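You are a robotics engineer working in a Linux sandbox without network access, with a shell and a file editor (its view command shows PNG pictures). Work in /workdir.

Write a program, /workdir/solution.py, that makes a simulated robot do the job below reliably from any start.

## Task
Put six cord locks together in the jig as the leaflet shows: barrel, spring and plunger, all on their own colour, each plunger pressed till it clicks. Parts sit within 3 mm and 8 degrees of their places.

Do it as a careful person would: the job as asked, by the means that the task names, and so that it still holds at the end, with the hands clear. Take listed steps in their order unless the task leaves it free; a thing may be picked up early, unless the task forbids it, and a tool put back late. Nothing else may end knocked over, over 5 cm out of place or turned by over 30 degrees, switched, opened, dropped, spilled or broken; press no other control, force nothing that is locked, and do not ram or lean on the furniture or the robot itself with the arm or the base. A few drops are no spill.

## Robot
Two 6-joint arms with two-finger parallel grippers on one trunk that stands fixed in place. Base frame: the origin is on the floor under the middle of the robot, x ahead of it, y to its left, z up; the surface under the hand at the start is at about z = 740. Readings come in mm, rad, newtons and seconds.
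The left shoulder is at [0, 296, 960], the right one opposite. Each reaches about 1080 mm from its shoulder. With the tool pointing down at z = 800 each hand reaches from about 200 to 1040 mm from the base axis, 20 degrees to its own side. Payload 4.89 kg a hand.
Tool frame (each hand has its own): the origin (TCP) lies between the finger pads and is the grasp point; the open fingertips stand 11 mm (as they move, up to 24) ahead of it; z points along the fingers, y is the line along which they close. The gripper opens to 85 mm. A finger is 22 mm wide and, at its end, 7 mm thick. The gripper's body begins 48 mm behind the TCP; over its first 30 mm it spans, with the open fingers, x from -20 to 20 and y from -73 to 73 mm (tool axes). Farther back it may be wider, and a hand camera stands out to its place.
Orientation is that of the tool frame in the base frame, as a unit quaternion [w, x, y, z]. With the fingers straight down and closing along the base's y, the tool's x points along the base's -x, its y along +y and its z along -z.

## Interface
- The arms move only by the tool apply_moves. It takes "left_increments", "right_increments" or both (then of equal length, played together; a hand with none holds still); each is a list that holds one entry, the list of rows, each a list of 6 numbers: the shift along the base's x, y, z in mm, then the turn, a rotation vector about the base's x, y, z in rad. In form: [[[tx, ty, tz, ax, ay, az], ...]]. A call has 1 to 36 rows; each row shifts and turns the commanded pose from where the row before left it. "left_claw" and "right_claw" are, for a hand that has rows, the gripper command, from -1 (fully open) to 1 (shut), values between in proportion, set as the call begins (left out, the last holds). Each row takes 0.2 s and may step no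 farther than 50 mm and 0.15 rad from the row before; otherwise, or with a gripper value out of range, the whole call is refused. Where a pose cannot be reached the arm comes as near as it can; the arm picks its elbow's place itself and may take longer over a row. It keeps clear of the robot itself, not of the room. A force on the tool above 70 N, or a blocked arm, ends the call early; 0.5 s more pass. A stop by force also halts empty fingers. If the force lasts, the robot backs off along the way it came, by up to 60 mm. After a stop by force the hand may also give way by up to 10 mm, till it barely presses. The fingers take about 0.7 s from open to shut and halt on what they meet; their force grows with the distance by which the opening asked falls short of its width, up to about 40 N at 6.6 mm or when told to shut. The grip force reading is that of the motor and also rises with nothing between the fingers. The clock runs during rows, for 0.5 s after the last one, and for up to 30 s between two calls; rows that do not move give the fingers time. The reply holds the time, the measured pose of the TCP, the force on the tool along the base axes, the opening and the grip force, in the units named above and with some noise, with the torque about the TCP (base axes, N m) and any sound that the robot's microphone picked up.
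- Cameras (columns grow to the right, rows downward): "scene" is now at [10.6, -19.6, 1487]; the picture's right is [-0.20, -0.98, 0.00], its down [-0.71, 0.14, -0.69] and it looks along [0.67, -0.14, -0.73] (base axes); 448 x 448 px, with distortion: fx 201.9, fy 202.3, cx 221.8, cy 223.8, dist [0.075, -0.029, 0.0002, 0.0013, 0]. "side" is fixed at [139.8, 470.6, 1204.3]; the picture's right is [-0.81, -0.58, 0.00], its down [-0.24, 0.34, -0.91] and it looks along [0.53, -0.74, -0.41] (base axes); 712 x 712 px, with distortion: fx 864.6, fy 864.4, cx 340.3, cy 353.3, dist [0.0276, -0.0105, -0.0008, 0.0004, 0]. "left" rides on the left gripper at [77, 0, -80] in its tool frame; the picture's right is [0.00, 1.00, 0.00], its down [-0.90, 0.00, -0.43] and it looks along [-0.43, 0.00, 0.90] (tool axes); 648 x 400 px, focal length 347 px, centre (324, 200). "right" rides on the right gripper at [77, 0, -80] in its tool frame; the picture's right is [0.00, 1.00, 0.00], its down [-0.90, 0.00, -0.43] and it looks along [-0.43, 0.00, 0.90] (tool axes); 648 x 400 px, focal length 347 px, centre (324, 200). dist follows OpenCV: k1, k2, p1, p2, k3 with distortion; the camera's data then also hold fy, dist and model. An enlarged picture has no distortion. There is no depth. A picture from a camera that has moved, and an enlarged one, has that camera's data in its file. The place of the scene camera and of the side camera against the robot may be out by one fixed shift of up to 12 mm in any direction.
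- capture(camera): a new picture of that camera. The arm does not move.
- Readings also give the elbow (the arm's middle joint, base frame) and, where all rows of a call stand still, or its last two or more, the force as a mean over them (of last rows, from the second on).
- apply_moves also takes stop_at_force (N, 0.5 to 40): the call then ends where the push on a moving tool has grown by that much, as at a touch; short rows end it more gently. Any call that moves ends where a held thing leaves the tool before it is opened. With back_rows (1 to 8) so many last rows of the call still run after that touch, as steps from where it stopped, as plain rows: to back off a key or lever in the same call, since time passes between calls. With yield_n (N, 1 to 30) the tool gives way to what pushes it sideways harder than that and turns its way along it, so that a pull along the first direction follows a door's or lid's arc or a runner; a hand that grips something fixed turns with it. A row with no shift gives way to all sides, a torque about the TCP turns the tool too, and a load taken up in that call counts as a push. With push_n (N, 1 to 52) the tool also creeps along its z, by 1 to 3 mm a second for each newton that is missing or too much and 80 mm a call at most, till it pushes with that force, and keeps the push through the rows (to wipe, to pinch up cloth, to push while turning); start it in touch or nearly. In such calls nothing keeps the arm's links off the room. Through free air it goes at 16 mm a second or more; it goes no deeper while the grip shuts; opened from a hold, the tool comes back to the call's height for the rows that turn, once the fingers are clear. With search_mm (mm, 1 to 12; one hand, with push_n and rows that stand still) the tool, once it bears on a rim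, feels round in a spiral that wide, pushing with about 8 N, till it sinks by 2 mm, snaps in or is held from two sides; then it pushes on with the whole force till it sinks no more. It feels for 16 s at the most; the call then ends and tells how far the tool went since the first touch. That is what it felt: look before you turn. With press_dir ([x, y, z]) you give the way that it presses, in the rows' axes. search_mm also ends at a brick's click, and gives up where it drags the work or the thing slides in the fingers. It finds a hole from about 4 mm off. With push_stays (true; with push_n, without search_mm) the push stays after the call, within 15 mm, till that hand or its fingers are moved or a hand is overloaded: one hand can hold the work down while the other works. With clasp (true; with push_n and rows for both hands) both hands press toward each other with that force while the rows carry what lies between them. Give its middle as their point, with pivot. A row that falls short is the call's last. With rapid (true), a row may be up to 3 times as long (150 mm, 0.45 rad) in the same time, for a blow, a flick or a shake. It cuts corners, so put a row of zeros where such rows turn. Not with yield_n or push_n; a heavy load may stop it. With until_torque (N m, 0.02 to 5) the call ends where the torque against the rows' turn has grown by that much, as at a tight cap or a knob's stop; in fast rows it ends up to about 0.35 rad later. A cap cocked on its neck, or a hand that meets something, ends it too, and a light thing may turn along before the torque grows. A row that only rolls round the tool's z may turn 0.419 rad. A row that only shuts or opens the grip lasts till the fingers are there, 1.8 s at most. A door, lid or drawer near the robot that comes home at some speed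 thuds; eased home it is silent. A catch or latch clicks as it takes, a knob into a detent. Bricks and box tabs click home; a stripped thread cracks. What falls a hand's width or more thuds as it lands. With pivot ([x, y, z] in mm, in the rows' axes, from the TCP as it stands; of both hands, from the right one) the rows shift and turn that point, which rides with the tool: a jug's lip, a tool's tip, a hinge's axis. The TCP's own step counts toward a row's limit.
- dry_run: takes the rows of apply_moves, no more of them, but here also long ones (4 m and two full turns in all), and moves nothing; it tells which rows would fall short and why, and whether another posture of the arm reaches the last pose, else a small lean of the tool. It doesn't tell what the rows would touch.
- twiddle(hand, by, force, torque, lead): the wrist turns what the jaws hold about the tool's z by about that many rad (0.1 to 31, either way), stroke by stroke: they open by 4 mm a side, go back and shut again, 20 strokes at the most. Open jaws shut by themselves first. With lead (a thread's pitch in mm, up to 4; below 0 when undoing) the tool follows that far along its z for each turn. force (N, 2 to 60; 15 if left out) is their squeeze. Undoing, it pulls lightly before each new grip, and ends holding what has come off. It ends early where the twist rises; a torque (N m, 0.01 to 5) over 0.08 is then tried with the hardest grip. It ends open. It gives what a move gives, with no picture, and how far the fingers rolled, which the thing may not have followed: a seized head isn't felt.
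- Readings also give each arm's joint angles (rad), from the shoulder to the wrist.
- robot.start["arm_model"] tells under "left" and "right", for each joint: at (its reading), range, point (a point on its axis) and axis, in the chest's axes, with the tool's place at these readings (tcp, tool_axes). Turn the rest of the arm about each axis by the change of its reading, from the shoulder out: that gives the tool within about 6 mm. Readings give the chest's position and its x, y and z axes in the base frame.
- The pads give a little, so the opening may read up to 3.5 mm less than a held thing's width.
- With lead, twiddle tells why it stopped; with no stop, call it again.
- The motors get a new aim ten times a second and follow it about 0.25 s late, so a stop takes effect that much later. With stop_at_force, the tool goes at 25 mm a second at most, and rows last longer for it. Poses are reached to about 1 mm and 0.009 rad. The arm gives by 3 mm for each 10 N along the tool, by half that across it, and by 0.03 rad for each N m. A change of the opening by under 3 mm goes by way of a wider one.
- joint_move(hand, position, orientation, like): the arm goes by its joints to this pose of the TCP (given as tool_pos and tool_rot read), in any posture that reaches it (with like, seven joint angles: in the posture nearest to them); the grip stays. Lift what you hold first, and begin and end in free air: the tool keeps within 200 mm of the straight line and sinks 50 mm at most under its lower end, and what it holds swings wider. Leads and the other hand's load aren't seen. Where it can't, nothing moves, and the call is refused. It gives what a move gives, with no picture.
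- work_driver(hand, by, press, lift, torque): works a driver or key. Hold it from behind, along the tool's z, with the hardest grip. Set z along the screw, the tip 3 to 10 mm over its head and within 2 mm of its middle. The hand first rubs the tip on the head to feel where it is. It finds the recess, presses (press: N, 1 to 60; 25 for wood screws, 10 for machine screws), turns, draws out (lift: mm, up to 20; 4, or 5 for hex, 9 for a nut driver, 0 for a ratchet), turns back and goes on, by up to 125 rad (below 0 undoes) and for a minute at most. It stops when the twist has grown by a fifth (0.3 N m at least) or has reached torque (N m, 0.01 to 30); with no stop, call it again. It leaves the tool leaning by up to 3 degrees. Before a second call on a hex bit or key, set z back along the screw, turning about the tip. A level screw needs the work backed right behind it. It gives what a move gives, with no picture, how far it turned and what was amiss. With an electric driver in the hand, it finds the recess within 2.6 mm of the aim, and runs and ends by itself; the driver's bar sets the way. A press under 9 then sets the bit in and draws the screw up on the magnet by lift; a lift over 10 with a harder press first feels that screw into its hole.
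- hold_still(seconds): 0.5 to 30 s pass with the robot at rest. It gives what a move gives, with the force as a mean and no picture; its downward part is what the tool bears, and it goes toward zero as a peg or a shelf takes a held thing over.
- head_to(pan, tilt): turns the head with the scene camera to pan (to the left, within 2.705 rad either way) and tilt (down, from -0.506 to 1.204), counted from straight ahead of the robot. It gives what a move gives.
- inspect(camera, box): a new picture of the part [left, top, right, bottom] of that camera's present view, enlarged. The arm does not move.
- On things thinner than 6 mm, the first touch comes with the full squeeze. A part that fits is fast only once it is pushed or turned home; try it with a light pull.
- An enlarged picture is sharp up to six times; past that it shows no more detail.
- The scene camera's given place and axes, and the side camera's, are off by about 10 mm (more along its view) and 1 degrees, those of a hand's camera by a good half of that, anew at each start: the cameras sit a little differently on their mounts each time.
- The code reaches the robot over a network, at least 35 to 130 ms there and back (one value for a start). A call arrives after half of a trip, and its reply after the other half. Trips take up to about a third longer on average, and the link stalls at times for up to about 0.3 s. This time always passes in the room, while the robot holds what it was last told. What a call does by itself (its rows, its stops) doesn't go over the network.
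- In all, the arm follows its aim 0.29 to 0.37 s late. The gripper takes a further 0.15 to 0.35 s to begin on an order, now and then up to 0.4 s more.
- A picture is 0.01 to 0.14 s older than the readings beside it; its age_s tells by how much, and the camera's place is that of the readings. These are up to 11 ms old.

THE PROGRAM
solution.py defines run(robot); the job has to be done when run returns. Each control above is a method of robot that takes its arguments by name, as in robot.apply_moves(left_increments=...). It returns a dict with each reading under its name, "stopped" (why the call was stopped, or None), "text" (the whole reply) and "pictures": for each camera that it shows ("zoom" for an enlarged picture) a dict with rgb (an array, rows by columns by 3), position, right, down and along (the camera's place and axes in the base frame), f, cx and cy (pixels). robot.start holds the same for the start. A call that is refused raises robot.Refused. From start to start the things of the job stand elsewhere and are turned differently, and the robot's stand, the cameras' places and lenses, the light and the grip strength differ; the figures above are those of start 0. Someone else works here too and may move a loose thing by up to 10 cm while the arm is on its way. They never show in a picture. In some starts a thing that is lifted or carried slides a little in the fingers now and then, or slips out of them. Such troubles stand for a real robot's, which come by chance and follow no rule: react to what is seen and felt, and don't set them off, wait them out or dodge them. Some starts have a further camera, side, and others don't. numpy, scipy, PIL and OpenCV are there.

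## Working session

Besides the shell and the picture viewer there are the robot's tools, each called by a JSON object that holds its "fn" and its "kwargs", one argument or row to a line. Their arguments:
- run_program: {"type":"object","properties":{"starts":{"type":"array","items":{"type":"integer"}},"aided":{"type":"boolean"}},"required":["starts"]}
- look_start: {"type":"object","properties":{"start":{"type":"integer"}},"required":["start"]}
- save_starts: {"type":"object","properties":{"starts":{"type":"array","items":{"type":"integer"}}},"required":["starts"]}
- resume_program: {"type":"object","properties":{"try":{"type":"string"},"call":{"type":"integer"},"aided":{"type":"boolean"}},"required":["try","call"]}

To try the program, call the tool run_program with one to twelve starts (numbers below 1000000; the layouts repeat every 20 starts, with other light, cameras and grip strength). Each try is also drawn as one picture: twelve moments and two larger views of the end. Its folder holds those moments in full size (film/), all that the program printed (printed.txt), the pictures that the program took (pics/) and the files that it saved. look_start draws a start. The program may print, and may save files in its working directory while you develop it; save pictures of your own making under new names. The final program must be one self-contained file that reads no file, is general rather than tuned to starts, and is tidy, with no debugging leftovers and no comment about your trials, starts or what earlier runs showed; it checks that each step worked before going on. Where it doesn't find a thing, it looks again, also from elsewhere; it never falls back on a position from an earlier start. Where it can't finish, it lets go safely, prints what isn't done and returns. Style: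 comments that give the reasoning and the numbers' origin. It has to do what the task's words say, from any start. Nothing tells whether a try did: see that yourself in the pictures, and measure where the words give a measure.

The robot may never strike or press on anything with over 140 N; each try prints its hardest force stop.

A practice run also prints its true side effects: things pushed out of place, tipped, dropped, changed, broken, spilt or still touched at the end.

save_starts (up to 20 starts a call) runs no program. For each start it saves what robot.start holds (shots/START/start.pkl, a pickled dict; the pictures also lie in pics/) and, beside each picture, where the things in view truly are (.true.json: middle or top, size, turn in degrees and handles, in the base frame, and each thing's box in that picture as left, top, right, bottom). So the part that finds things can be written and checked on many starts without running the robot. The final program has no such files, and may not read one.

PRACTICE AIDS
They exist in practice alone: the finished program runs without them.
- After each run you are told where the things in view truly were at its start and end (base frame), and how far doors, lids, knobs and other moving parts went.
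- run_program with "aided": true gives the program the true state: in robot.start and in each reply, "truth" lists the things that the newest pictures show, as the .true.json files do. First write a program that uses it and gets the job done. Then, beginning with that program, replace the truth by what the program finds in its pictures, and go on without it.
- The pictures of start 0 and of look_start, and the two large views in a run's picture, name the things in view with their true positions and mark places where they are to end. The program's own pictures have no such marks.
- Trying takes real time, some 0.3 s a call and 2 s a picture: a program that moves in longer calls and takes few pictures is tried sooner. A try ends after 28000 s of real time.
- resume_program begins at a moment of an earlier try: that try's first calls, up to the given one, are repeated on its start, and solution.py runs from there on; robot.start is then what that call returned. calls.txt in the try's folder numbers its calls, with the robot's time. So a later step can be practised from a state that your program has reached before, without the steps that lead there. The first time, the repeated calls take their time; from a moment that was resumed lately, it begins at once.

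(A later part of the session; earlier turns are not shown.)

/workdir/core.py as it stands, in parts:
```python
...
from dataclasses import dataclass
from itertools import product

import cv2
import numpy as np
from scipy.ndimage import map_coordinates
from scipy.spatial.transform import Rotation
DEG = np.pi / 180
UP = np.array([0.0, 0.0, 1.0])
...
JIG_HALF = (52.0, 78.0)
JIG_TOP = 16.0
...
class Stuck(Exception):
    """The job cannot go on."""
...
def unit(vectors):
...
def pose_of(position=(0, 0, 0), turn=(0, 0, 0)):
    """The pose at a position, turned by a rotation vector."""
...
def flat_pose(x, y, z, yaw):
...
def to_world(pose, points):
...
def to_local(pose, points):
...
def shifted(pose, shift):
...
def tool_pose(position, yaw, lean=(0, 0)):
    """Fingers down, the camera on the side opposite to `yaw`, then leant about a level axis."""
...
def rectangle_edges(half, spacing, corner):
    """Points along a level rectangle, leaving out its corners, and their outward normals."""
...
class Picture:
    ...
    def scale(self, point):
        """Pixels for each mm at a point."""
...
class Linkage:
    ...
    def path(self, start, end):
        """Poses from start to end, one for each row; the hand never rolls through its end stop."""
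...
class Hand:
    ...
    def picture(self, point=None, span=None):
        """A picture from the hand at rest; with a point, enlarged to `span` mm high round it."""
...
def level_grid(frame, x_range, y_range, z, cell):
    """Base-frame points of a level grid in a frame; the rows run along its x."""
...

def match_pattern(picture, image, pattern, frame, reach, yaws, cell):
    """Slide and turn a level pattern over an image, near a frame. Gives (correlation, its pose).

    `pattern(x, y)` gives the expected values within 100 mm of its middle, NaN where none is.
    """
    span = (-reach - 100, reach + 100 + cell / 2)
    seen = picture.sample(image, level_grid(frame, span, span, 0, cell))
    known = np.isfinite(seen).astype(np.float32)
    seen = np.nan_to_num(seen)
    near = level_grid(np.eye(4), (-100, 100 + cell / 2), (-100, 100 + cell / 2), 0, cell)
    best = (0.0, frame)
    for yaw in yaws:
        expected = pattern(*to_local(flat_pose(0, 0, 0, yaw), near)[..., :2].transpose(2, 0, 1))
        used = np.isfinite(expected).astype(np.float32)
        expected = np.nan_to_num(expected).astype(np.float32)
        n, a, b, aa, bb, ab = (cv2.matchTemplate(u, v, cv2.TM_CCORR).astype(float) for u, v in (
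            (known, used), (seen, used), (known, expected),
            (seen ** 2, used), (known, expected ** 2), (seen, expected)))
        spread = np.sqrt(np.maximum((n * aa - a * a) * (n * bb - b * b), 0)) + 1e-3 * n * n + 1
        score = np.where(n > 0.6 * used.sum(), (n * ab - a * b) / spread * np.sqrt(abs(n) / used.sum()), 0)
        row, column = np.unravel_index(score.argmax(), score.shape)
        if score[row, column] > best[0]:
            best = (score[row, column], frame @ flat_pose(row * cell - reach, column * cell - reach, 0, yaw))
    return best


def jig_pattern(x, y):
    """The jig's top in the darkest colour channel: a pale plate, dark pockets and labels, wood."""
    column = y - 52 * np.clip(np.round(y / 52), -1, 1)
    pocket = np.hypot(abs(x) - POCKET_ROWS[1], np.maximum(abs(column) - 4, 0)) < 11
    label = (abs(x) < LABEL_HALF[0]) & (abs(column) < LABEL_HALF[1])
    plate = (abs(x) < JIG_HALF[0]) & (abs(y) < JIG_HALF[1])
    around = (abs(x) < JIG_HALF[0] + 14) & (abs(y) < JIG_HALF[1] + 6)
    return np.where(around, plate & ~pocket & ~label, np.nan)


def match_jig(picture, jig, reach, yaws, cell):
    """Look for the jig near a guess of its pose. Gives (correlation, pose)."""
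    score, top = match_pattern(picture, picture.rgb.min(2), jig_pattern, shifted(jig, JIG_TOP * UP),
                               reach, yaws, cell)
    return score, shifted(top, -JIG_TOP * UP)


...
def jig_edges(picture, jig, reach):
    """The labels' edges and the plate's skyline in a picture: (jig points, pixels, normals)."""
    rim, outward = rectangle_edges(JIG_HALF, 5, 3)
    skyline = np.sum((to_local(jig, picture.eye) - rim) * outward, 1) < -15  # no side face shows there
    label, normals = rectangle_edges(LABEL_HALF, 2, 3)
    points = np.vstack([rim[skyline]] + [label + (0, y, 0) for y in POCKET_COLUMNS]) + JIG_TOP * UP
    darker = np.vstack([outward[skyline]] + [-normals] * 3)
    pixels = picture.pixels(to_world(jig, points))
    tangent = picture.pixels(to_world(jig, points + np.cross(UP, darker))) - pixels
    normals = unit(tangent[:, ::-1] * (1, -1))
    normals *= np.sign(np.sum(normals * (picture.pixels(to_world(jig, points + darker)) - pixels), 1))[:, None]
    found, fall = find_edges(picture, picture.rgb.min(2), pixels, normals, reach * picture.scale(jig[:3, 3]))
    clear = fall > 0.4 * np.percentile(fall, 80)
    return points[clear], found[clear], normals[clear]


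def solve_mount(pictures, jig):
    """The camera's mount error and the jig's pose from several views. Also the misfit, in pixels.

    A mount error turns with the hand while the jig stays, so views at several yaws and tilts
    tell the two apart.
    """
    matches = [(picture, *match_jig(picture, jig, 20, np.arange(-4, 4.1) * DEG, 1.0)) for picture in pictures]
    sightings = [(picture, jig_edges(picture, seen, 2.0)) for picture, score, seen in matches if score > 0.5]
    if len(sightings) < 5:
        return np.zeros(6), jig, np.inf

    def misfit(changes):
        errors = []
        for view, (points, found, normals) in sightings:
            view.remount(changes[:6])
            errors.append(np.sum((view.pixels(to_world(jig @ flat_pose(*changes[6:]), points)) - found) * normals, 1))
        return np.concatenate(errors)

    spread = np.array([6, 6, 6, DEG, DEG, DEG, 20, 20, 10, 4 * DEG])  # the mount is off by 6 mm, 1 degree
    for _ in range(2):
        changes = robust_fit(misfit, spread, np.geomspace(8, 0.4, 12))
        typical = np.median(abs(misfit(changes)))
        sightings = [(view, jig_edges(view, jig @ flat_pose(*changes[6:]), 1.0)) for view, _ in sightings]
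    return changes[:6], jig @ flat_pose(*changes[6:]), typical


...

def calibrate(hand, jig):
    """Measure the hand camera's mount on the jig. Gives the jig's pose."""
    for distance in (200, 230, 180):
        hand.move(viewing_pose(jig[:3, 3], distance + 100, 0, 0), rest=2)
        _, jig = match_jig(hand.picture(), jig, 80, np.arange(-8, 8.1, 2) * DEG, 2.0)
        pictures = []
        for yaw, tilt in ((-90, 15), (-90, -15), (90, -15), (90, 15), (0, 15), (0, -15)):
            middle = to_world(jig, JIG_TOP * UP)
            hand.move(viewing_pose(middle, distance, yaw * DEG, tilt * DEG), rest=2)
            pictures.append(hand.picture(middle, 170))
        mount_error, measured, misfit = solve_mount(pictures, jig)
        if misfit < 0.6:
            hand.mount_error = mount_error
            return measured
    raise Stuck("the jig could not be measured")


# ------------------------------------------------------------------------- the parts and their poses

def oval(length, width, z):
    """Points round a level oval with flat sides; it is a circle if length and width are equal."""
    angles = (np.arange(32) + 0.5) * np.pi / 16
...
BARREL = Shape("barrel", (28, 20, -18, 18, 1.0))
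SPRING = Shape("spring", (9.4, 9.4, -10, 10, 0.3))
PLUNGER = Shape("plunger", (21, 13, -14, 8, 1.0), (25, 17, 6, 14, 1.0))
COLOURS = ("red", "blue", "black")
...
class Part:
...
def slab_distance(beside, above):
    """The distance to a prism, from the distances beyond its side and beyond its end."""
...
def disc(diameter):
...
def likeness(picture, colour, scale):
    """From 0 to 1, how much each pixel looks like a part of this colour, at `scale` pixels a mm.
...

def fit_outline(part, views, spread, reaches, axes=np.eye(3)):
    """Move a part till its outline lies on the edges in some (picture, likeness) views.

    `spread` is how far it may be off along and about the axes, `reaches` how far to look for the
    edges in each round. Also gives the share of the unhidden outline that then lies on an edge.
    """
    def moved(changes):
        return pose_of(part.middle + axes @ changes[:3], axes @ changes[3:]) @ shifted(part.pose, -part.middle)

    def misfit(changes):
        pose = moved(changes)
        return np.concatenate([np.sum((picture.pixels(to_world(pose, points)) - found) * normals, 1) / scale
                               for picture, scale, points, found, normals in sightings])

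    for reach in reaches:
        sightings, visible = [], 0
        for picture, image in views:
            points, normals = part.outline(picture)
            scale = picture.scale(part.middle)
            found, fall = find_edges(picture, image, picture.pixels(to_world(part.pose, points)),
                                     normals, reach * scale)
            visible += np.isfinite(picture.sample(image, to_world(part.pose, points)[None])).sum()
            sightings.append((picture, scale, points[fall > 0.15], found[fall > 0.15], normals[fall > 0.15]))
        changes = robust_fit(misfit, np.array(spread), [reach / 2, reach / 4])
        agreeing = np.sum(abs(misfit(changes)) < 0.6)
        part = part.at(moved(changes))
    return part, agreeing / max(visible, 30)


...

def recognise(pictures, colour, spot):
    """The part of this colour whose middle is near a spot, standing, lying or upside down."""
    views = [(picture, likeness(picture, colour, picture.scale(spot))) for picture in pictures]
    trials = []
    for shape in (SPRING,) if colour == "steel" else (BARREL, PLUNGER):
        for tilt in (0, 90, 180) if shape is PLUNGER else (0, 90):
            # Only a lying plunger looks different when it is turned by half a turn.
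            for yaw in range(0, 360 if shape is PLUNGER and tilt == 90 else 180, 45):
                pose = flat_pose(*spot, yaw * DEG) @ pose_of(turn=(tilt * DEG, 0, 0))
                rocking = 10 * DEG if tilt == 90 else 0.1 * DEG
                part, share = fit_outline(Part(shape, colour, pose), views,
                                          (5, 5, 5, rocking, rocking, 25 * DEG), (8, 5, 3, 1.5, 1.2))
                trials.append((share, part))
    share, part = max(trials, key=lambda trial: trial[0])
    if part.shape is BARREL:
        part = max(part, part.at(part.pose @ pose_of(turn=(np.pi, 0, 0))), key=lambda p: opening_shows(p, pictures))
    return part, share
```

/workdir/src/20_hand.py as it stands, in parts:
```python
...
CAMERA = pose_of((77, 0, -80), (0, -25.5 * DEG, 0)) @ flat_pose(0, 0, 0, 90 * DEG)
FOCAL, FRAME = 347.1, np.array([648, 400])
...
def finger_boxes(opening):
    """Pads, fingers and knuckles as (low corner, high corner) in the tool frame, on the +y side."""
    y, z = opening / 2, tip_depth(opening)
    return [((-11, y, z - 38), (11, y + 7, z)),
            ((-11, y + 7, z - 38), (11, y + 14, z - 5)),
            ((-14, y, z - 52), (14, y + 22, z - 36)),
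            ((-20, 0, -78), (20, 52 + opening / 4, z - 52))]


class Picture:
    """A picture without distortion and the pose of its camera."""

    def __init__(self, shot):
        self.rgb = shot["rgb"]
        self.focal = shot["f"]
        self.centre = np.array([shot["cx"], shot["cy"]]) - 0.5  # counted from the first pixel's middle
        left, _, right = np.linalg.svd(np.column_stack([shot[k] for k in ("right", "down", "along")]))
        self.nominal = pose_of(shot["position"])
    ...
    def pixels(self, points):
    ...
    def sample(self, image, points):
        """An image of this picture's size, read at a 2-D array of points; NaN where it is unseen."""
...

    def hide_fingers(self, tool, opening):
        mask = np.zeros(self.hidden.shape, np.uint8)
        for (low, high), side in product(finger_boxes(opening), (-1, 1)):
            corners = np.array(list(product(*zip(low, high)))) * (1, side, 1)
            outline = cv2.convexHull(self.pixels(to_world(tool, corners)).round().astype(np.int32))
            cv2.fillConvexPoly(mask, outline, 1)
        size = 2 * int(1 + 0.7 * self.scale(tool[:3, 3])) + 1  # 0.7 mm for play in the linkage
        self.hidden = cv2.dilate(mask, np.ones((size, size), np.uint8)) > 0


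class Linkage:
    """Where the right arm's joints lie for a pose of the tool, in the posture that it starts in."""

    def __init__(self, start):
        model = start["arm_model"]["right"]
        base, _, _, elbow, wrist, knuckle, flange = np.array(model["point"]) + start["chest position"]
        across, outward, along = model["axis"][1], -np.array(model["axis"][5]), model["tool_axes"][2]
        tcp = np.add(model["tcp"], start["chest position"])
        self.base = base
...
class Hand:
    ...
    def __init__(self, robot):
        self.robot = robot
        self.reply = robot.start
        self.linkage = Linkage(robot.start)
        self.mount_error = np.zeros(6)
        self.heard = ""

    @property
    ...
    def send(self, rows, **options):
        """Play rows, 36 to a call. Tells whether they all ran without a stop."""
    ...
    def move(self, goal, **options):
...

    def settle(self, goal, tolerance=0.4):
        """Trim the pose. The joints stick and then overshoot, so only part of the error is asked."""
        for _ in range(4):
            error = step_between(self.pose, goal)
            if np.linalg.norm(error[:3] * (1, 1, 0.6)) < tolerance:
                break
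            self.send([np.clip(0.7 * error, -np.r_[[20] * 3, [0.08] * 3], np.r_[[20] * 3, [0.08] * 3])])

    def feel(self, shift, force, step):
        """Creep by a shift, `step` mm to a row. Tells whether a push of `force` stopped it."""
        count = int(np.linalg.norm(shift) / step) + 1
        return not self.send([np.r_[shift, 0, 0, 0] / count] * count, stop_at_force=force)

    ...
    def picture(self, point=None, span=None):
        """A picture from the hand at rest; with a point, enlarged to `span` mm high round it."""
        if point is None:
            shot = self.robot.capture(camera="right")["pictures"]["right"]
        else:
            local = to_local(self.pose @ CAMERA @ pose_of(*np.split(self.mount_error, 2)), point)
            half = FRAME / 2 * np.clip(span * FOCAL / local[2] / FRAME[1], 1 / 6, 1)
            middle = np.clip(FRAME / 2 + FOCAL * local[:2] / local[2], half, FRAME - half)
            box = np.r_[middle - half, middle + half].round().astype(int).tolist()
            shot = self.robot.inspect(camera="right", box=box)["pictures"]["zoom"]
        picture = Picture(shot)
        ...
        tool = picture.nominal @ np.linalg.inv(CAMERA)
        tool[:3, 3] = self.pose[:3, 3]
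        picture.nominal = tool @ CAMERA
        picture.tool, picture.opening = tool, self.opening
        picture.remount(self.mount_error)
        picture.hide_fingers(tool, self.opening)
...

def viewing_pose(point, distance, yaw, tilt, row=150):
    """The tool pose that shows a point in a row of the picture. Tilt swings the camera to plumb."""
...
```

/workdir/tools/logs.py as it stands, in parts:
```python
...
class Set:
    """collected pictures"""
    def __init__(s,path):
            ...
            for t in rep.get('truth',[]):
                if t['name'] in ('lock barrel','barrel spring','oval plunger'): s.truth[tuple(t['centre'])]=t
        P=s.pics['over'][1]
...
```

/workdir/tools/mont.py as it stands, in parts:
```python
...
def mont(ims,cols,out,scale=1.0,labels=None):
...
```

View /workdir/tmp/m.png

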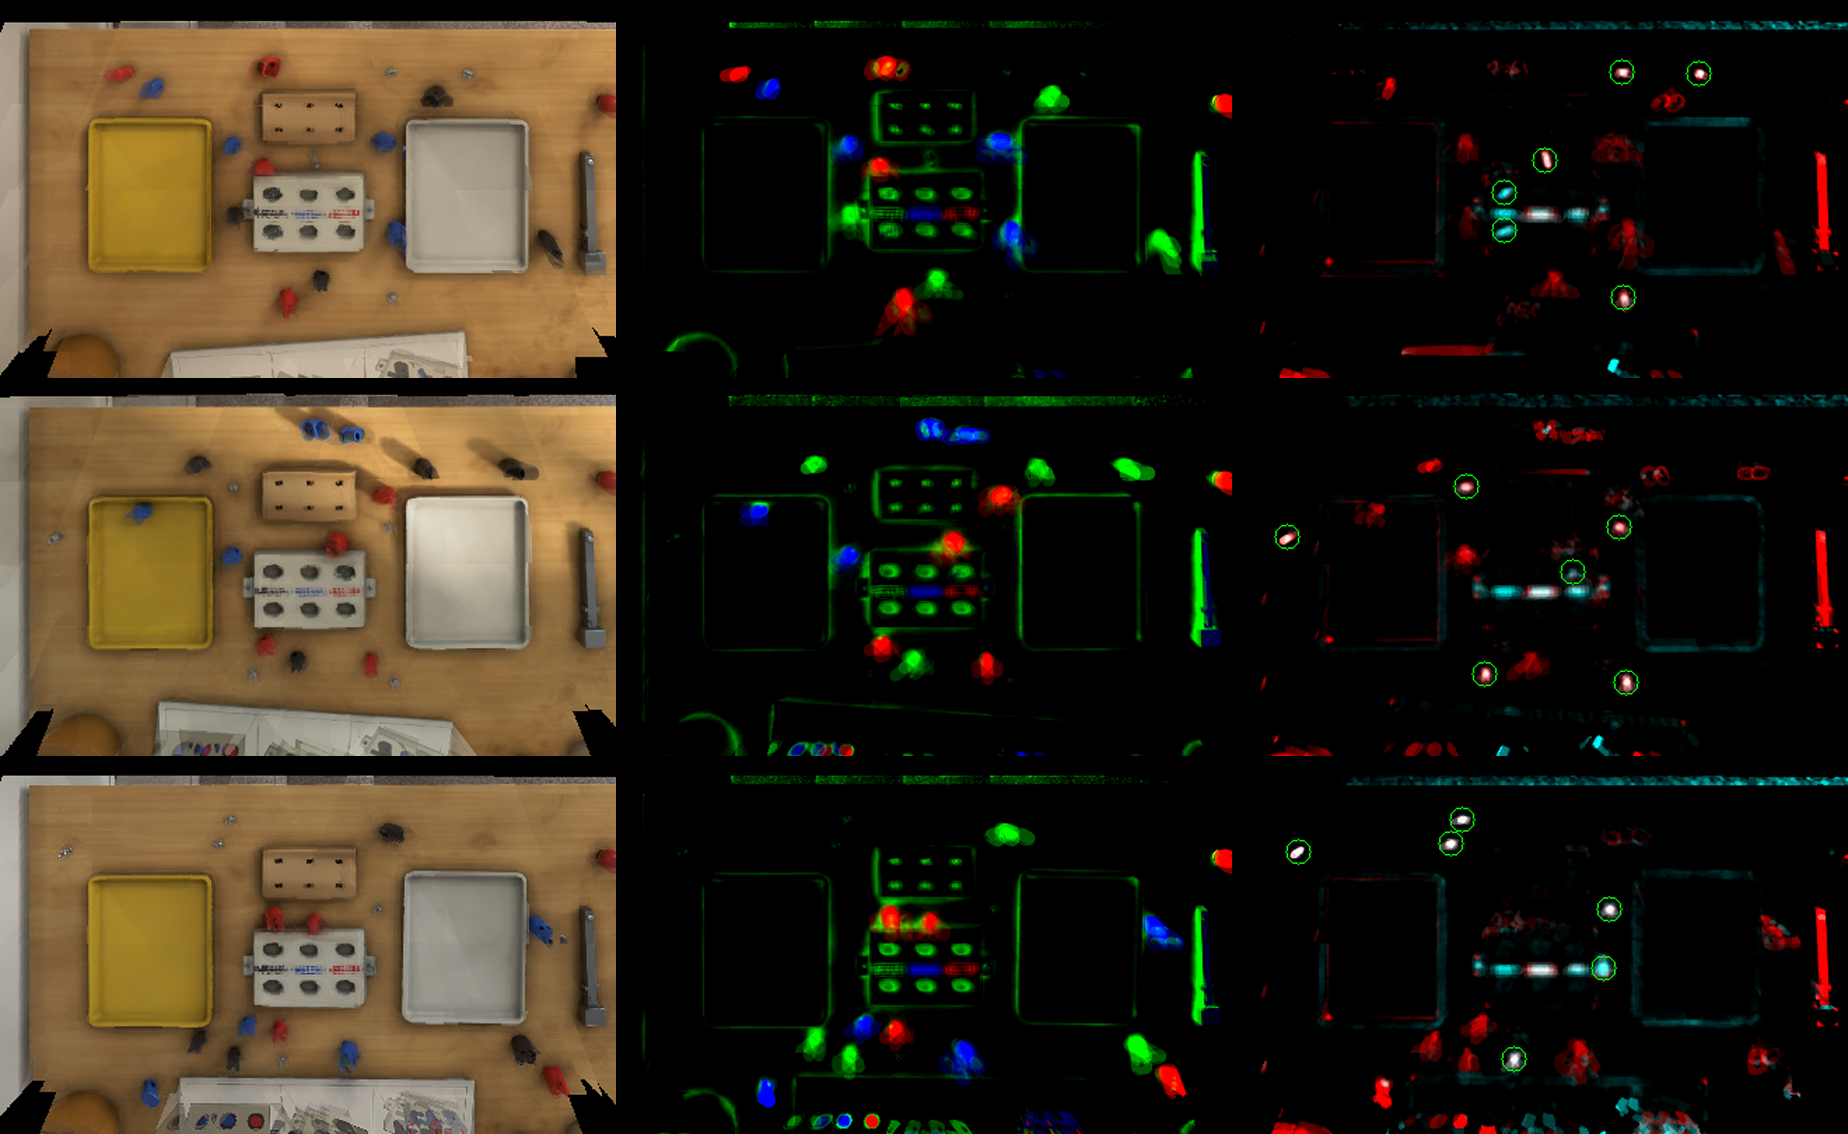

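```bash
cd /workdir; cat > tmp/fit3.py <<'P'
import sys,time; sys.path.insert(0,'tools')
from logs import *
from core import *
from multiprocessing import Pool
cv2.setNumThreads(1)
def lk(picture,scale,th,lo,hi,cl,op,bl):
    rgb = cv2.GaussianBlur(picture.rgb * picture.balance, (0, 0), 0.7).astype(np.float32) + 6
    rgb /= np.median(rgb.max(2)[~picture.hidden])
    thin = disc(max(th * scale, 5))
    lines = np.maximum(cv2.morphologyEx(rgb[..., 2], cv2.MORPH_TOPHAT, thin), cv2.morphologyEx(rgb[..., 0], cv2.MORPH_BLACKHAT, thin))
    f = cv2.morphologyEx(np.interp(lines, (lo, hi), (0, 1)).astype(np.float32), cv2.MORPH_CLOSE, disc(cl * scale))
    return cv2.morphologyEx(f, cv2.MORPH_OPEN, disc(op * scale))
VAR=[(1.8,.06,.2,5,3.5,0),(1.8,.06,.2,8.5,3.5,0),(1.8,.06,.2,8.5,5,0),(2.6,.06,.2,8.5,5,0),(2.6,.08,.24,8.5,5,0),(2.6,.04,.16,8.5,5,0)]
def work(path):
    S=Set(path); out=[]; rng=np.random.default_rng(0)
    for Q in S.pics['close']:
        c=np.array(Q.args[0]); t=S.truth[tuple(c)]
        if t['name']!='barrel spring' or t['tilt']: continue
        d=unit(Q.eye-c); row=[np.arccos(d[2])/DEG]
        for v in VAR:
            p,s=fit_outline(Part(SPRING,'steel',pose_of(c+(*rng.normal(0,1.2,2),0))),[(Q,lk(Q,Q.scale(c),*v))],(3,3,.01,1e-4,1e-4,1e-4),(3,1.5,1.2))
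            row+=[np.linalg.norm(p.middle-c),s]
        out.append(row)
    return out
R=np.array(sum(Pool(2).map(work,sorted(glob.glob('runs/00[78]_*'))),[]))
for i,v in enumerate(VAR):
    for m in (R[:,0]<15,R[:,0]>=15): print(v,m.sum(),'err',np.percentile(R[m,1+2*i],(50,90,100)),'share',np.percentile(R[m,2+2*i],(0,10,50)))
P
time python3 tmp/fit3.py
```

```text
(1.8, 0.06, 0.2, 5, 3.5, 0) 51 err [0.63 1.88 2.8 ] share [0.   0.11 0.31]
(1.8, 0.06, 0.2, 5, 3.5, 0) 56 err [0.56 1.1  1.5 ] share [0.28 0.87 0.97]
(1.8, 0.06, 0.2, 8.5, 3.5, 0) 51 err [0.47 0.78 1.3 ] share [0.49 0.96 1.  ]
(1.8, 0.06, 0.2, 8.5, 3.5, 0) 56 err [0.56 1.08 1.5 ] share [0.5  0.87 0.99]
(1.8, 0.06, 0.2, 8.5, 5, 0) 51 err [0.48 0.78 1.34] share [0.51 0.97 1.  ]
(1.8, 0.06, 0.2, 8.5, 5, 0) 56 err [0.57 1.08 1.5 ] share [0.57 0.86 0.99]
(2.6, 0.06, 0.2, 8.5, 5, 0) 51 err [0.5  0.89 3.54] share [0.33 0.9  1.  ]
(2.6, 0.06, 0.2, 8.5, 5, 0) 56 err [0.6  1.13 3.1 ] share [0.29 0.76 0.9 ]
(2.6, 0.08, 0.24, 8.5, 5, 0) 51 err [0.48 0.8  1.29] share [0.49 0.93 1.  ]
(2.6, 0.08, 0.24, 8.5, 5, 0) 56 err [0.58 1.05 1.51] share [0.57 0.88 0.99]
(2.6, 0.04, 0.16, 8.5, 5, 0) 51 err [0.46 1.77 3.26] share [0.31 0.39 0.88]
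(2.6, 0.04, 0.16, 8.5, 5, 0) 56 err [0.62 1.33 2.91] share [0.17 0.47 0.68]
real	1m17.022s
user	2m8.844s
sys	0m1.134s
```

```bash
cd /workdir; python3 - <<'P'
def sub(f,a,b):
    s=open(f).read(); assert a in s,(f,a); open(f,'w').write(s.replace(a,b))
def cut(f,a,b,new):
    s=open(f).read(); i=s.index(a); j=s.index(b,i) if b else len(s); open(f,'w').write(s[:i]+new+s[j:])
f='src/10_base.py'
sub(f,"from itertools import product\n","from functools import cache\nfrom itertools import product\n")
sub(f,"from scipy.ndimage import map_coordinates","from scipy.ndimage import binary_fill_holes, distance_transform_edt, label, map_coordinates")
f='src/20_hand.py'
cut(f,"    def hide_fingers","class Linkage",'''    def hide(self, points, margin):
        """Mark what a convex body covers, and `margin` mm round it, as unseen."""
        if to_local(self.pose, points)[:, 2].min() > 10:
            outline = cv2.convexHull(self.pixels(points).round().astype(np.int32))
            mask = cv2.fillConvexPoly(np.zeros(self.hidden.shape, np.uint8), outline, 1)
            cv2.polylines(mask, [outline], True, 1, int(2 * margin * self.scale(points.mean(0))) + 3)
            self.hidden |= mask > 0

    def hide_fingers(self, tool, opening):
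        for (low, high), side in product(finger_boxes(opening), (-1, 1)):
            self.hide(to_world(tool, np.array(list(product(*zip(low, high)))) * (1, side, 1)), 0.7)

    def channels(self):
        """Red, green and blue, balanced, as shares of the picture's usual brightness."""
        rgb = cv2.GaussianBlur((self.rgb * self.balance).astype(np.float32), (0, 0), 0.7) + 6  # 6: the grain
        return (rgb / np.median(rgb.max(2)[~self.hidden])).transpose(2, 0, 1)


''')
sub(f,'''class Picture:''','''@cache
def hand_points(opening):
    """Points that fill the gripper and its camera, in the tool frame; closest at the fingertips."""
    boxes = finger_boxes(opening) + [((-55, 0, -125), (100, 25, -78))]
    half = np.vstack([list(product(*(np.linspace(a, b, int((b - a) / spacing) + 2) for a, b in zip(*box))))
                      for box, spacing in zip(boxes, (3.7, 7.5, 12, 16, 26))])
    return np.vstack([half, half * (1, -1, 1)])


class Picture:''')
sub(f,"((-20, 0, -78), (20, 52 + opening / 4, z - 52))]","((-20, 0, -78), (20, 52 + opening / 4, z - 52))]")
cut(f,"    def settle","    def feel",'''    def settle(self, position, tolerance):
        """Trim the position. The arm moves in steps of 1 mm, so a close fit takes several tries."""
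        for _ in range(12):
            error = position - self.pose[:3, 3]
            if np.all(abs(error) < (tolerance, tolerance, tolerance + 0.4)):
                break
            self.send([np.r_[np.clip(0.7 * error, -20, 20), 0, 0, 0]])

''')
sub(f,"        self.mount_error = np.zeros(6)\n","        self.mount_error = np.zeros(6)\n        self.balance = np.ones(3)\n")
sub(f,"        picture.tool, picture.opening = tool, self.opening\n","        picture.balance = self.balance\n")
cut(f,"def viewing_pose",None,'''def viewing_pose(turned, point, distance, across=0):
    """The tool, turned as given, placed to show a point clear of the fingers, `across` pixels aside."""
    seen = to_world(turned @ CAMERA, distance * unit(np.array([across, -50, FOCAL])))
    return shifted(turned, point - seen)
''')
f='src/30_jig.py'
cut(f,"def match_pattern","    known = np.isfinite",'''def match_pattern(sample, pattern, frame, reach, yaws, cell):
    """Slide and turn a level pattern near a frame. Gives the best correlation and its pose.

    `sample(points)` tells what is seen at points, `pattern(x, y)` what is expected within 100 mm
    of the pattern's middle. Both give NaN where they have nothing to say.
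    """
    span = (-reach - 100, reach + 100 + cell / 2)
    seen = sample(level_grid(frame, span, span, 0, cell))
''')
sub(f,'''match_pattern(picture, picture.rgb.min(2), jig_pattern, shifted(jig, JIG_TOP * UP),
                               reach, yaws, cell)''','''match_pattern(lambda points: picture.sample(picture.rgb.min(2), points), jig_pattern,
                               shifted(jig, JIG_TOP * UP), reach, yaws, cell)''')
sub(f,"label = (abs(x)","sticker = (abs(x)"); sub(f,"~pocket & ~label","~pocket & ~sticker")
sub(f,"    label, normals = rect","    sticker, normals = rect"); sub(f,"[label + (0, y, 0)","[sticker + (0, y, 0)")
sub(f,"if len(sightings) < 5:","if len(sightings) < len(pictures):")
cut(f,"def calibrate",None,'''def calibrate(hand, jig):
    """Measure the hand camera's mount and colour cast on the jig. Gives its pose and a picture."""
    for distance in (210, 240, 190):
        hand.move(viewing_pose(tool_pose((0, 0, 0), 0), jig[:3, 3], distance + 100), rest=2)
        _, jig = match_jig(hand.picture(), jig, 80, np.arange(-8, 8.1, 2) * DEG, 2.0)
        middle, pictures = to_world(jig, JIG_TOP * UP), []
        for yaw, tilt, across in ((-90, 15, 0), (-90, -15, 0), (90, -15, 0), (90, 15, 0),
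                                  (0, -15, 0), (0, 10, 150), (0, 10, -150), (0, 15, 0)):
            turned = flat_pose(0, 0, 0, yaw * DEG) @ tool_pose((0, 0, 0), 0, (0, tilt * DEG))
            hand.move(viewing_pose(turned, middle, distance, across), rest=2)
            pictures.append(hand.picture(middle, 170))
        mount_error, measured, misfit = solve_mount(pictures, jig)
        if misfit < 0.6:
            picture = pictures[-1]
            bare = to_world(measured, list(product((-45, -11, 11, 45), (-72, -26, 26, 72), [JIG_TOP])))
            plate = np.nanmedian(picture.sample(picture.rgb, bare[None])[0], 0)
            hand.mount_error, hand.balance = mount_error, plate.mean() / plate
            picture.balance = hand.balance
            return measured, picture
    raise Stuck("the jig could not be measured")
''')
f='src/40_parts.py'
cut(f,"    rgb = cv2.GaussianBlur(picture.rgb * picture","def fit_outline",'''    red, green, blue = channels = picture.channels()
    if colour == "red":
        return np.interp(np.log(red / green), (0.4, 0.8), (0, 1))
    if colour == "blue":
        return np.interp(np.log(blue / red), (0.1, 0.5), (0, 1))
    if colour == "black":
        return np.interp(-np.log(channels.max(0)), (0.4, 1.0), (0, 1))
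    # A spring's wire, 1 mm thick, shows as thin lines. Closing fills its coil, 8 mm wide inside,
    # and opening then removes single lines such as edges.
    thin = disc(max(1.8 * scale, 5))
    lines = np.maximum(cv2.morphologyEx(blue, cv2.MORPH_TOPHAT, thin), cv2.morphologyEx(red, cv2.MORPH_BLACKHAT, thin))
    filled = cv2.morphologyEx(np.interp(lines, (0.06, 0.2), (0, 255)).astype(np.uint8), cv2.MORPH_CLOSE, disc(8.5 * scale))
    return cv2.morphologyEx(filled, cv2.MORPH_OPEN, disc(5 * scale)) / 255


''')
cut(f,"def recognise","    trials = []",'''def blob_middle(views, spot, size):
    """The point near a spot that lies deepest in the blobs of all (picture, likeness) views."""
    offsets = np.array(list(product(range(-16, 17), range(-16, 17), range(-12, 29))))
    score = np.exp(-np.sum((offsets / 40) ** 2, 1))
    for picture, image in views:
        smooth = cv2.GaussianBlur(image, (0, 0), size / 3 * picture.scale(spot))
        score *= np.nan_to_num(picture.sample(smooth, (spot + offsets).reshape(33, -1, 3)).ravel())
    return spot + offsets[score.argmax()]


def recognise(pictures, colour, spot):
    """The part of this colour near a spot, standing, lying or upside down, and how well it fits."""
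    views = [(picture, likeness(picture, colour, picture.scale(spot))) for picture in pictures]
    spot = blob_middle(views, spot, 12 if colour == "steel" else 24)
''')
open('src/50_bench.py','w').write('''# ------------------------------------------------------------------------------- the map of the bench

CELL = 2.0
MAP_X, MAP_Y = (-380, 300), (-540, 500)  # round the jig; the parts lie within 260 and 390 mm of it
CLUTTER_TOP = 15.0  # no tray's rim is higher
BLOCK = (34, 66, 14)  # half sizes and height of the wooden block with six holes
TABS = (14, 93, 6)  # the same for the tabs and screws that hold the jig down


def block_pattern(x, y):
    """The wooden block is told from the table only by its holes: d 10, at pitches of 34 and 44."""
    hole = np.hypot(abs(x) - 17, y - 44 * np.clip(np.round(y / 44), -1, 1)) < 5
    return np.where((abs(x) < 30) & (abs(y) < 60), ~hole, np.nan)


def tints(picture):
    red, green, blue = picture.channels()
    return np.log(np.dstack([red / green, blue / green]))


def mean_view(pictures, images, points):
    """The mean of what the pictures' images show at a 2-D array of points; NaN if none sees it."""
    seen = np.array([picture.sample(image, points) for picture, image in zip(pictures, images)])
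    count = np.isfinite(seen).sum(0)
    return np.where(count > 0, np.nansum(seen, 0) / np.maximum(count, 1), np.nan).astype(np.float32)


def distance_map(mask):
    """The distance from each cell to a mask, in mm; below zero inside it."""
    return CELL * np.where(mask, 0.5 - distance_transform_edt(mask), distance_transform_edt(~mask) - 0.5)


def opened(mask, diameter):
    """A mask of cells without the bits that are narrower than `diameter` mm."""
    return cv2.morphologyEx(mask.astype(np.uint8), cv2.MORPH_OPEN, disc(diameter / CELL)) > 0


class Bench:
    """Where the parts are, and what else the hand has to keep clear of."""

    def __init__(self, jig, overviews):
        self.jig, self.height, self.overviews = jig, jig[2, 3], overviews
        self.frame = flat_pose(*jig[:3, 3], 0)
        self.loose, self.seated = [], []
        beside = to_world(jig, rectangle_edges((70, 110), 4, 0)[0])[None]
        self.wood = np.nanmedian(mean_view(overviews, map(tints, overviews), beside)[0], 0)
        self.map_table([])

    def grid(self, z):
        return level_grid(self.frame, MAP_X, MAP_Y, z, CELL)

    def read(self, field, points):
        cells = (to_local(self.frame, points)[..., :2] - (MAP_X[0], MAP_Y[0])) / CELL
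        return map_coordinates(field, np.moveaxis(cells, -1, 0), order=1, mode="nearest")

    def wood_share(self, pictures, z):
        """For each cell at a height, the share of the views that see bare wood through it."""
        images = []
        for picture in pictures:
            redder, bluer = abs(tints(picture) - self.wood).transpose(2, 0, 1)
            images.append((bluer < 0.17) & ((redder < 0.12) | (picture.rgb[..., 0] > 245)))  # red clips in sunlight
        return mean_view(pictures, images, self.grid(z))

    def map_table(self, pictures):
        """Find the table top. Where it ends, beside or behind the jig, something tall may stand."""
        regions, _ = label(opened(self.wood_share(self.overviews + pictures, 0) > 0.2, 10))
        largest = regions == np.bincount(regions[regions > 0]).argmax()
        self.table = ~opened(~binary_fill_holes(largest), 32)  # a part is too small to make a bay in it
        first = int(-MAP_X[0] / CELL)
        tall = np.maximum.accumulate(~self.table[first:], 0)
        self.tall = distance_map(np.vstack([np.tile(tall[0], (first, 1)), tall]))

    def map_clutter(self, pictures):
        """Find the trays' rims, the block and whatever else is neither wood nor a known part."""
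        for picture, part in product(pictures, self.loose + self.seated):
            picture.hide(to_world(part.pose, part.shape.points), 2)
        self.boxes = [(self.jig, (*JIG_HALF, JIG_TOP)), (self.jig, TABS)]
        grid = self.grid(10)
        other = opened((self.wood_share(pictures, 10) < 0.3) & (self.box_distance(grid - 10 * UP) > 5), 6)
        self.bare = distance_map(other | ~self.table)
        self.clutter = distance_map(other & self.table & (self.bare > -16))  # within 16 mm lies a tray's floor
        shades = [np.log(picture.channels()[0]) for picture in pictures]
        shades = [shade - cv2.GaussianBlur(shade, (0, 0), 10) for shade in shades]
        score, block = match_pattern(lambda points: 100 * mean_view(pictures, shades, points), block_pattern,
                                     shifted(self.frame, BLOCK[2] * UP), 260, np.arange(-90, 90, 3) * DEG, CELL)
        if score > 0.6:
            self.boxes.append((shifted(block, -BLOCK[2] * UP), BLOCK))

    def spots(self, pictures, colour):
        """Places where all views show something of a colour, the likeliest first."""
        images = [likeness(picture, colour, 1.2) for picture in pictures]
        blur, least = (2.5, 0.15) if colour == "steel" else (5, 0.4)
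        votes = np.max([cv2.GaussianBlur(np.nan_to_num(mean_view(pictures, images, self.grid(z))), (0, 0), blur / CELL)
                        for z in (8, 16, 24)], 0)
        grid = self.grid(12)
        x, y, _ = abs(to_local(self.jig, grid)).transpose(2, 0, 1)
        votes[(x < 12) & (y < JIG_HALF[1])] *= 0.4  # the labels and their print get many votes too
        peaks = (votes > least) & (votes == cv2.dilate(votes, disc(20 / CELL))) & self.table & (self.tall > 5)
        return grid[peaks][np.argsort(-votes[peaks])]

    def box_distance(self, points):
        distances = []
        for pose, (half_x, half_y, top) in self.boxes:
            x, y, z = np.moveaxis(to_local(pose, points), -1, 0)
            distances.append(slab_distance(slab_distance(abs(x) - half_x, abs(y) - half_y), z - top))
        return np.min(distances, 0)

    def room(self, points, but=None):
        """How near some points come to the jig, the clutter or any part but one."""
        distances = [self.box_distance(points),
                     slab_distance(self.read(self.clutter, points), points[:, 2] - self.height - CLUTTER_TOP)]
        lowest = points[points[:, 2].argmin()]
        distances += [part.distance(points) for part in self.loose + self.seated
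                      if part is not but and np.linalg.norm(part.middle - lowest) < 200]
        return np.min(distances)
''')
s=open('tools/logs.py').read()
open('tools/logs.py','w').write(s)
P
tools/build.sh; cat > tmp/sv2.py <<'P'
import sys,time; sys.path.insert(0,'tools')
from logs import *
from core import *
from multiprocessing import Pool
cv2.setNumThreads(1)
SH={'lock barrel':BARREL,'barrel spring':SPRING,'oval plunger':PLUNGER}
def work(path):
    S=Set(path); Ps=S.pics['survey']; t0=time.time(); B=Bench(S.jig,S.pics['over']); tall0=B.tall<0; B.map_table(Ps); t1=time.time()
    A=np.nan_to_num(mean_view(Ps,[P.rgb for P in Ps],B.grid(8)))[...,::-1].astype(np.uint8).copy()
    T=np.array(list(S.truth)); msg=path[-2:]
    for c,col in zip(COLOURS+('steel',),((0,0,255),(255,0,0),(0,255,0),(255,255,255))):
        sp=B.spots(Ps,c); d=[np.linalg.norm(T[:,:2]-s[:2],axis=1).min() for s in sp]; msg+=' | '+c+' '+' '.join('%d'%x if x<14 else 'x' for x in d[:12])
        for i,s in enumerate(sp[:8]): u,v,_=to_local(B.frame,s); cv2.putText(A,str(i),(int((v-MAP_Y[0])/2)+5,int((u-MAP_X[0])/2)),0,.35,col)
    t2=time.time()
    B.loose=[Part(SH[t['name']],'x',flat_pose(*t['centre'],t['yaw']*DEG)@pose_of(turn=(t['tilt']*DEG,0,0))) for t in S.truth.values()]
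    B.map_clutter(Ps); t3=time.time()
    for m,col in((tall0,(255,255,0)),(B.tall<0,(0,0,255)),(B.clutter<0,(255,0,255)),(B.box_distance(B.grid(0))<0,(0,255,0))): cv2.drawContours(A,cv2.findContours(m.astype(np.uint8),cv2.RETR_LIST,1)[0],-1,col,1)
    print(msg,np.round([t1-t0,t2-t1,t3-t2],1)); return A
mont(Pool(2).map(work,sorted(glob.glob('runs/00[78]_*'))),3,'tmp/m.png',1.15)
P
python3 tmp/sv2.py
```

```text
20 | red x 1 2 3 2 | blue 2 3 2 x | black x x x x x 1 2 x 3 x x x | steel 1 1 1 3 3 4 x x x x x x [1.3 5.4 3.7]
23 | red x 0 2 0 1 | blue 1 1 1 x | black 2 2 x x 2 x x x x x x x | steel 0 0 2 0 0 1 x x x x x x [1.2 5.9 4.6]
30 | red 3 x 1 2 1 | blue 1 8 1 1 | black x 0 0 1 x x x x x x x x | steel 1 4 0 1 1 1 x x 7 x 10 x [1.6 6.1 3.7]
33 | red 1 x 0 1 1 | blue 1 0 2 x | black x x 2 x x x 3 x x 2 x x | steel 1 0 2 1 1 2 x x x x x x [1.1 6.  4. ]
```

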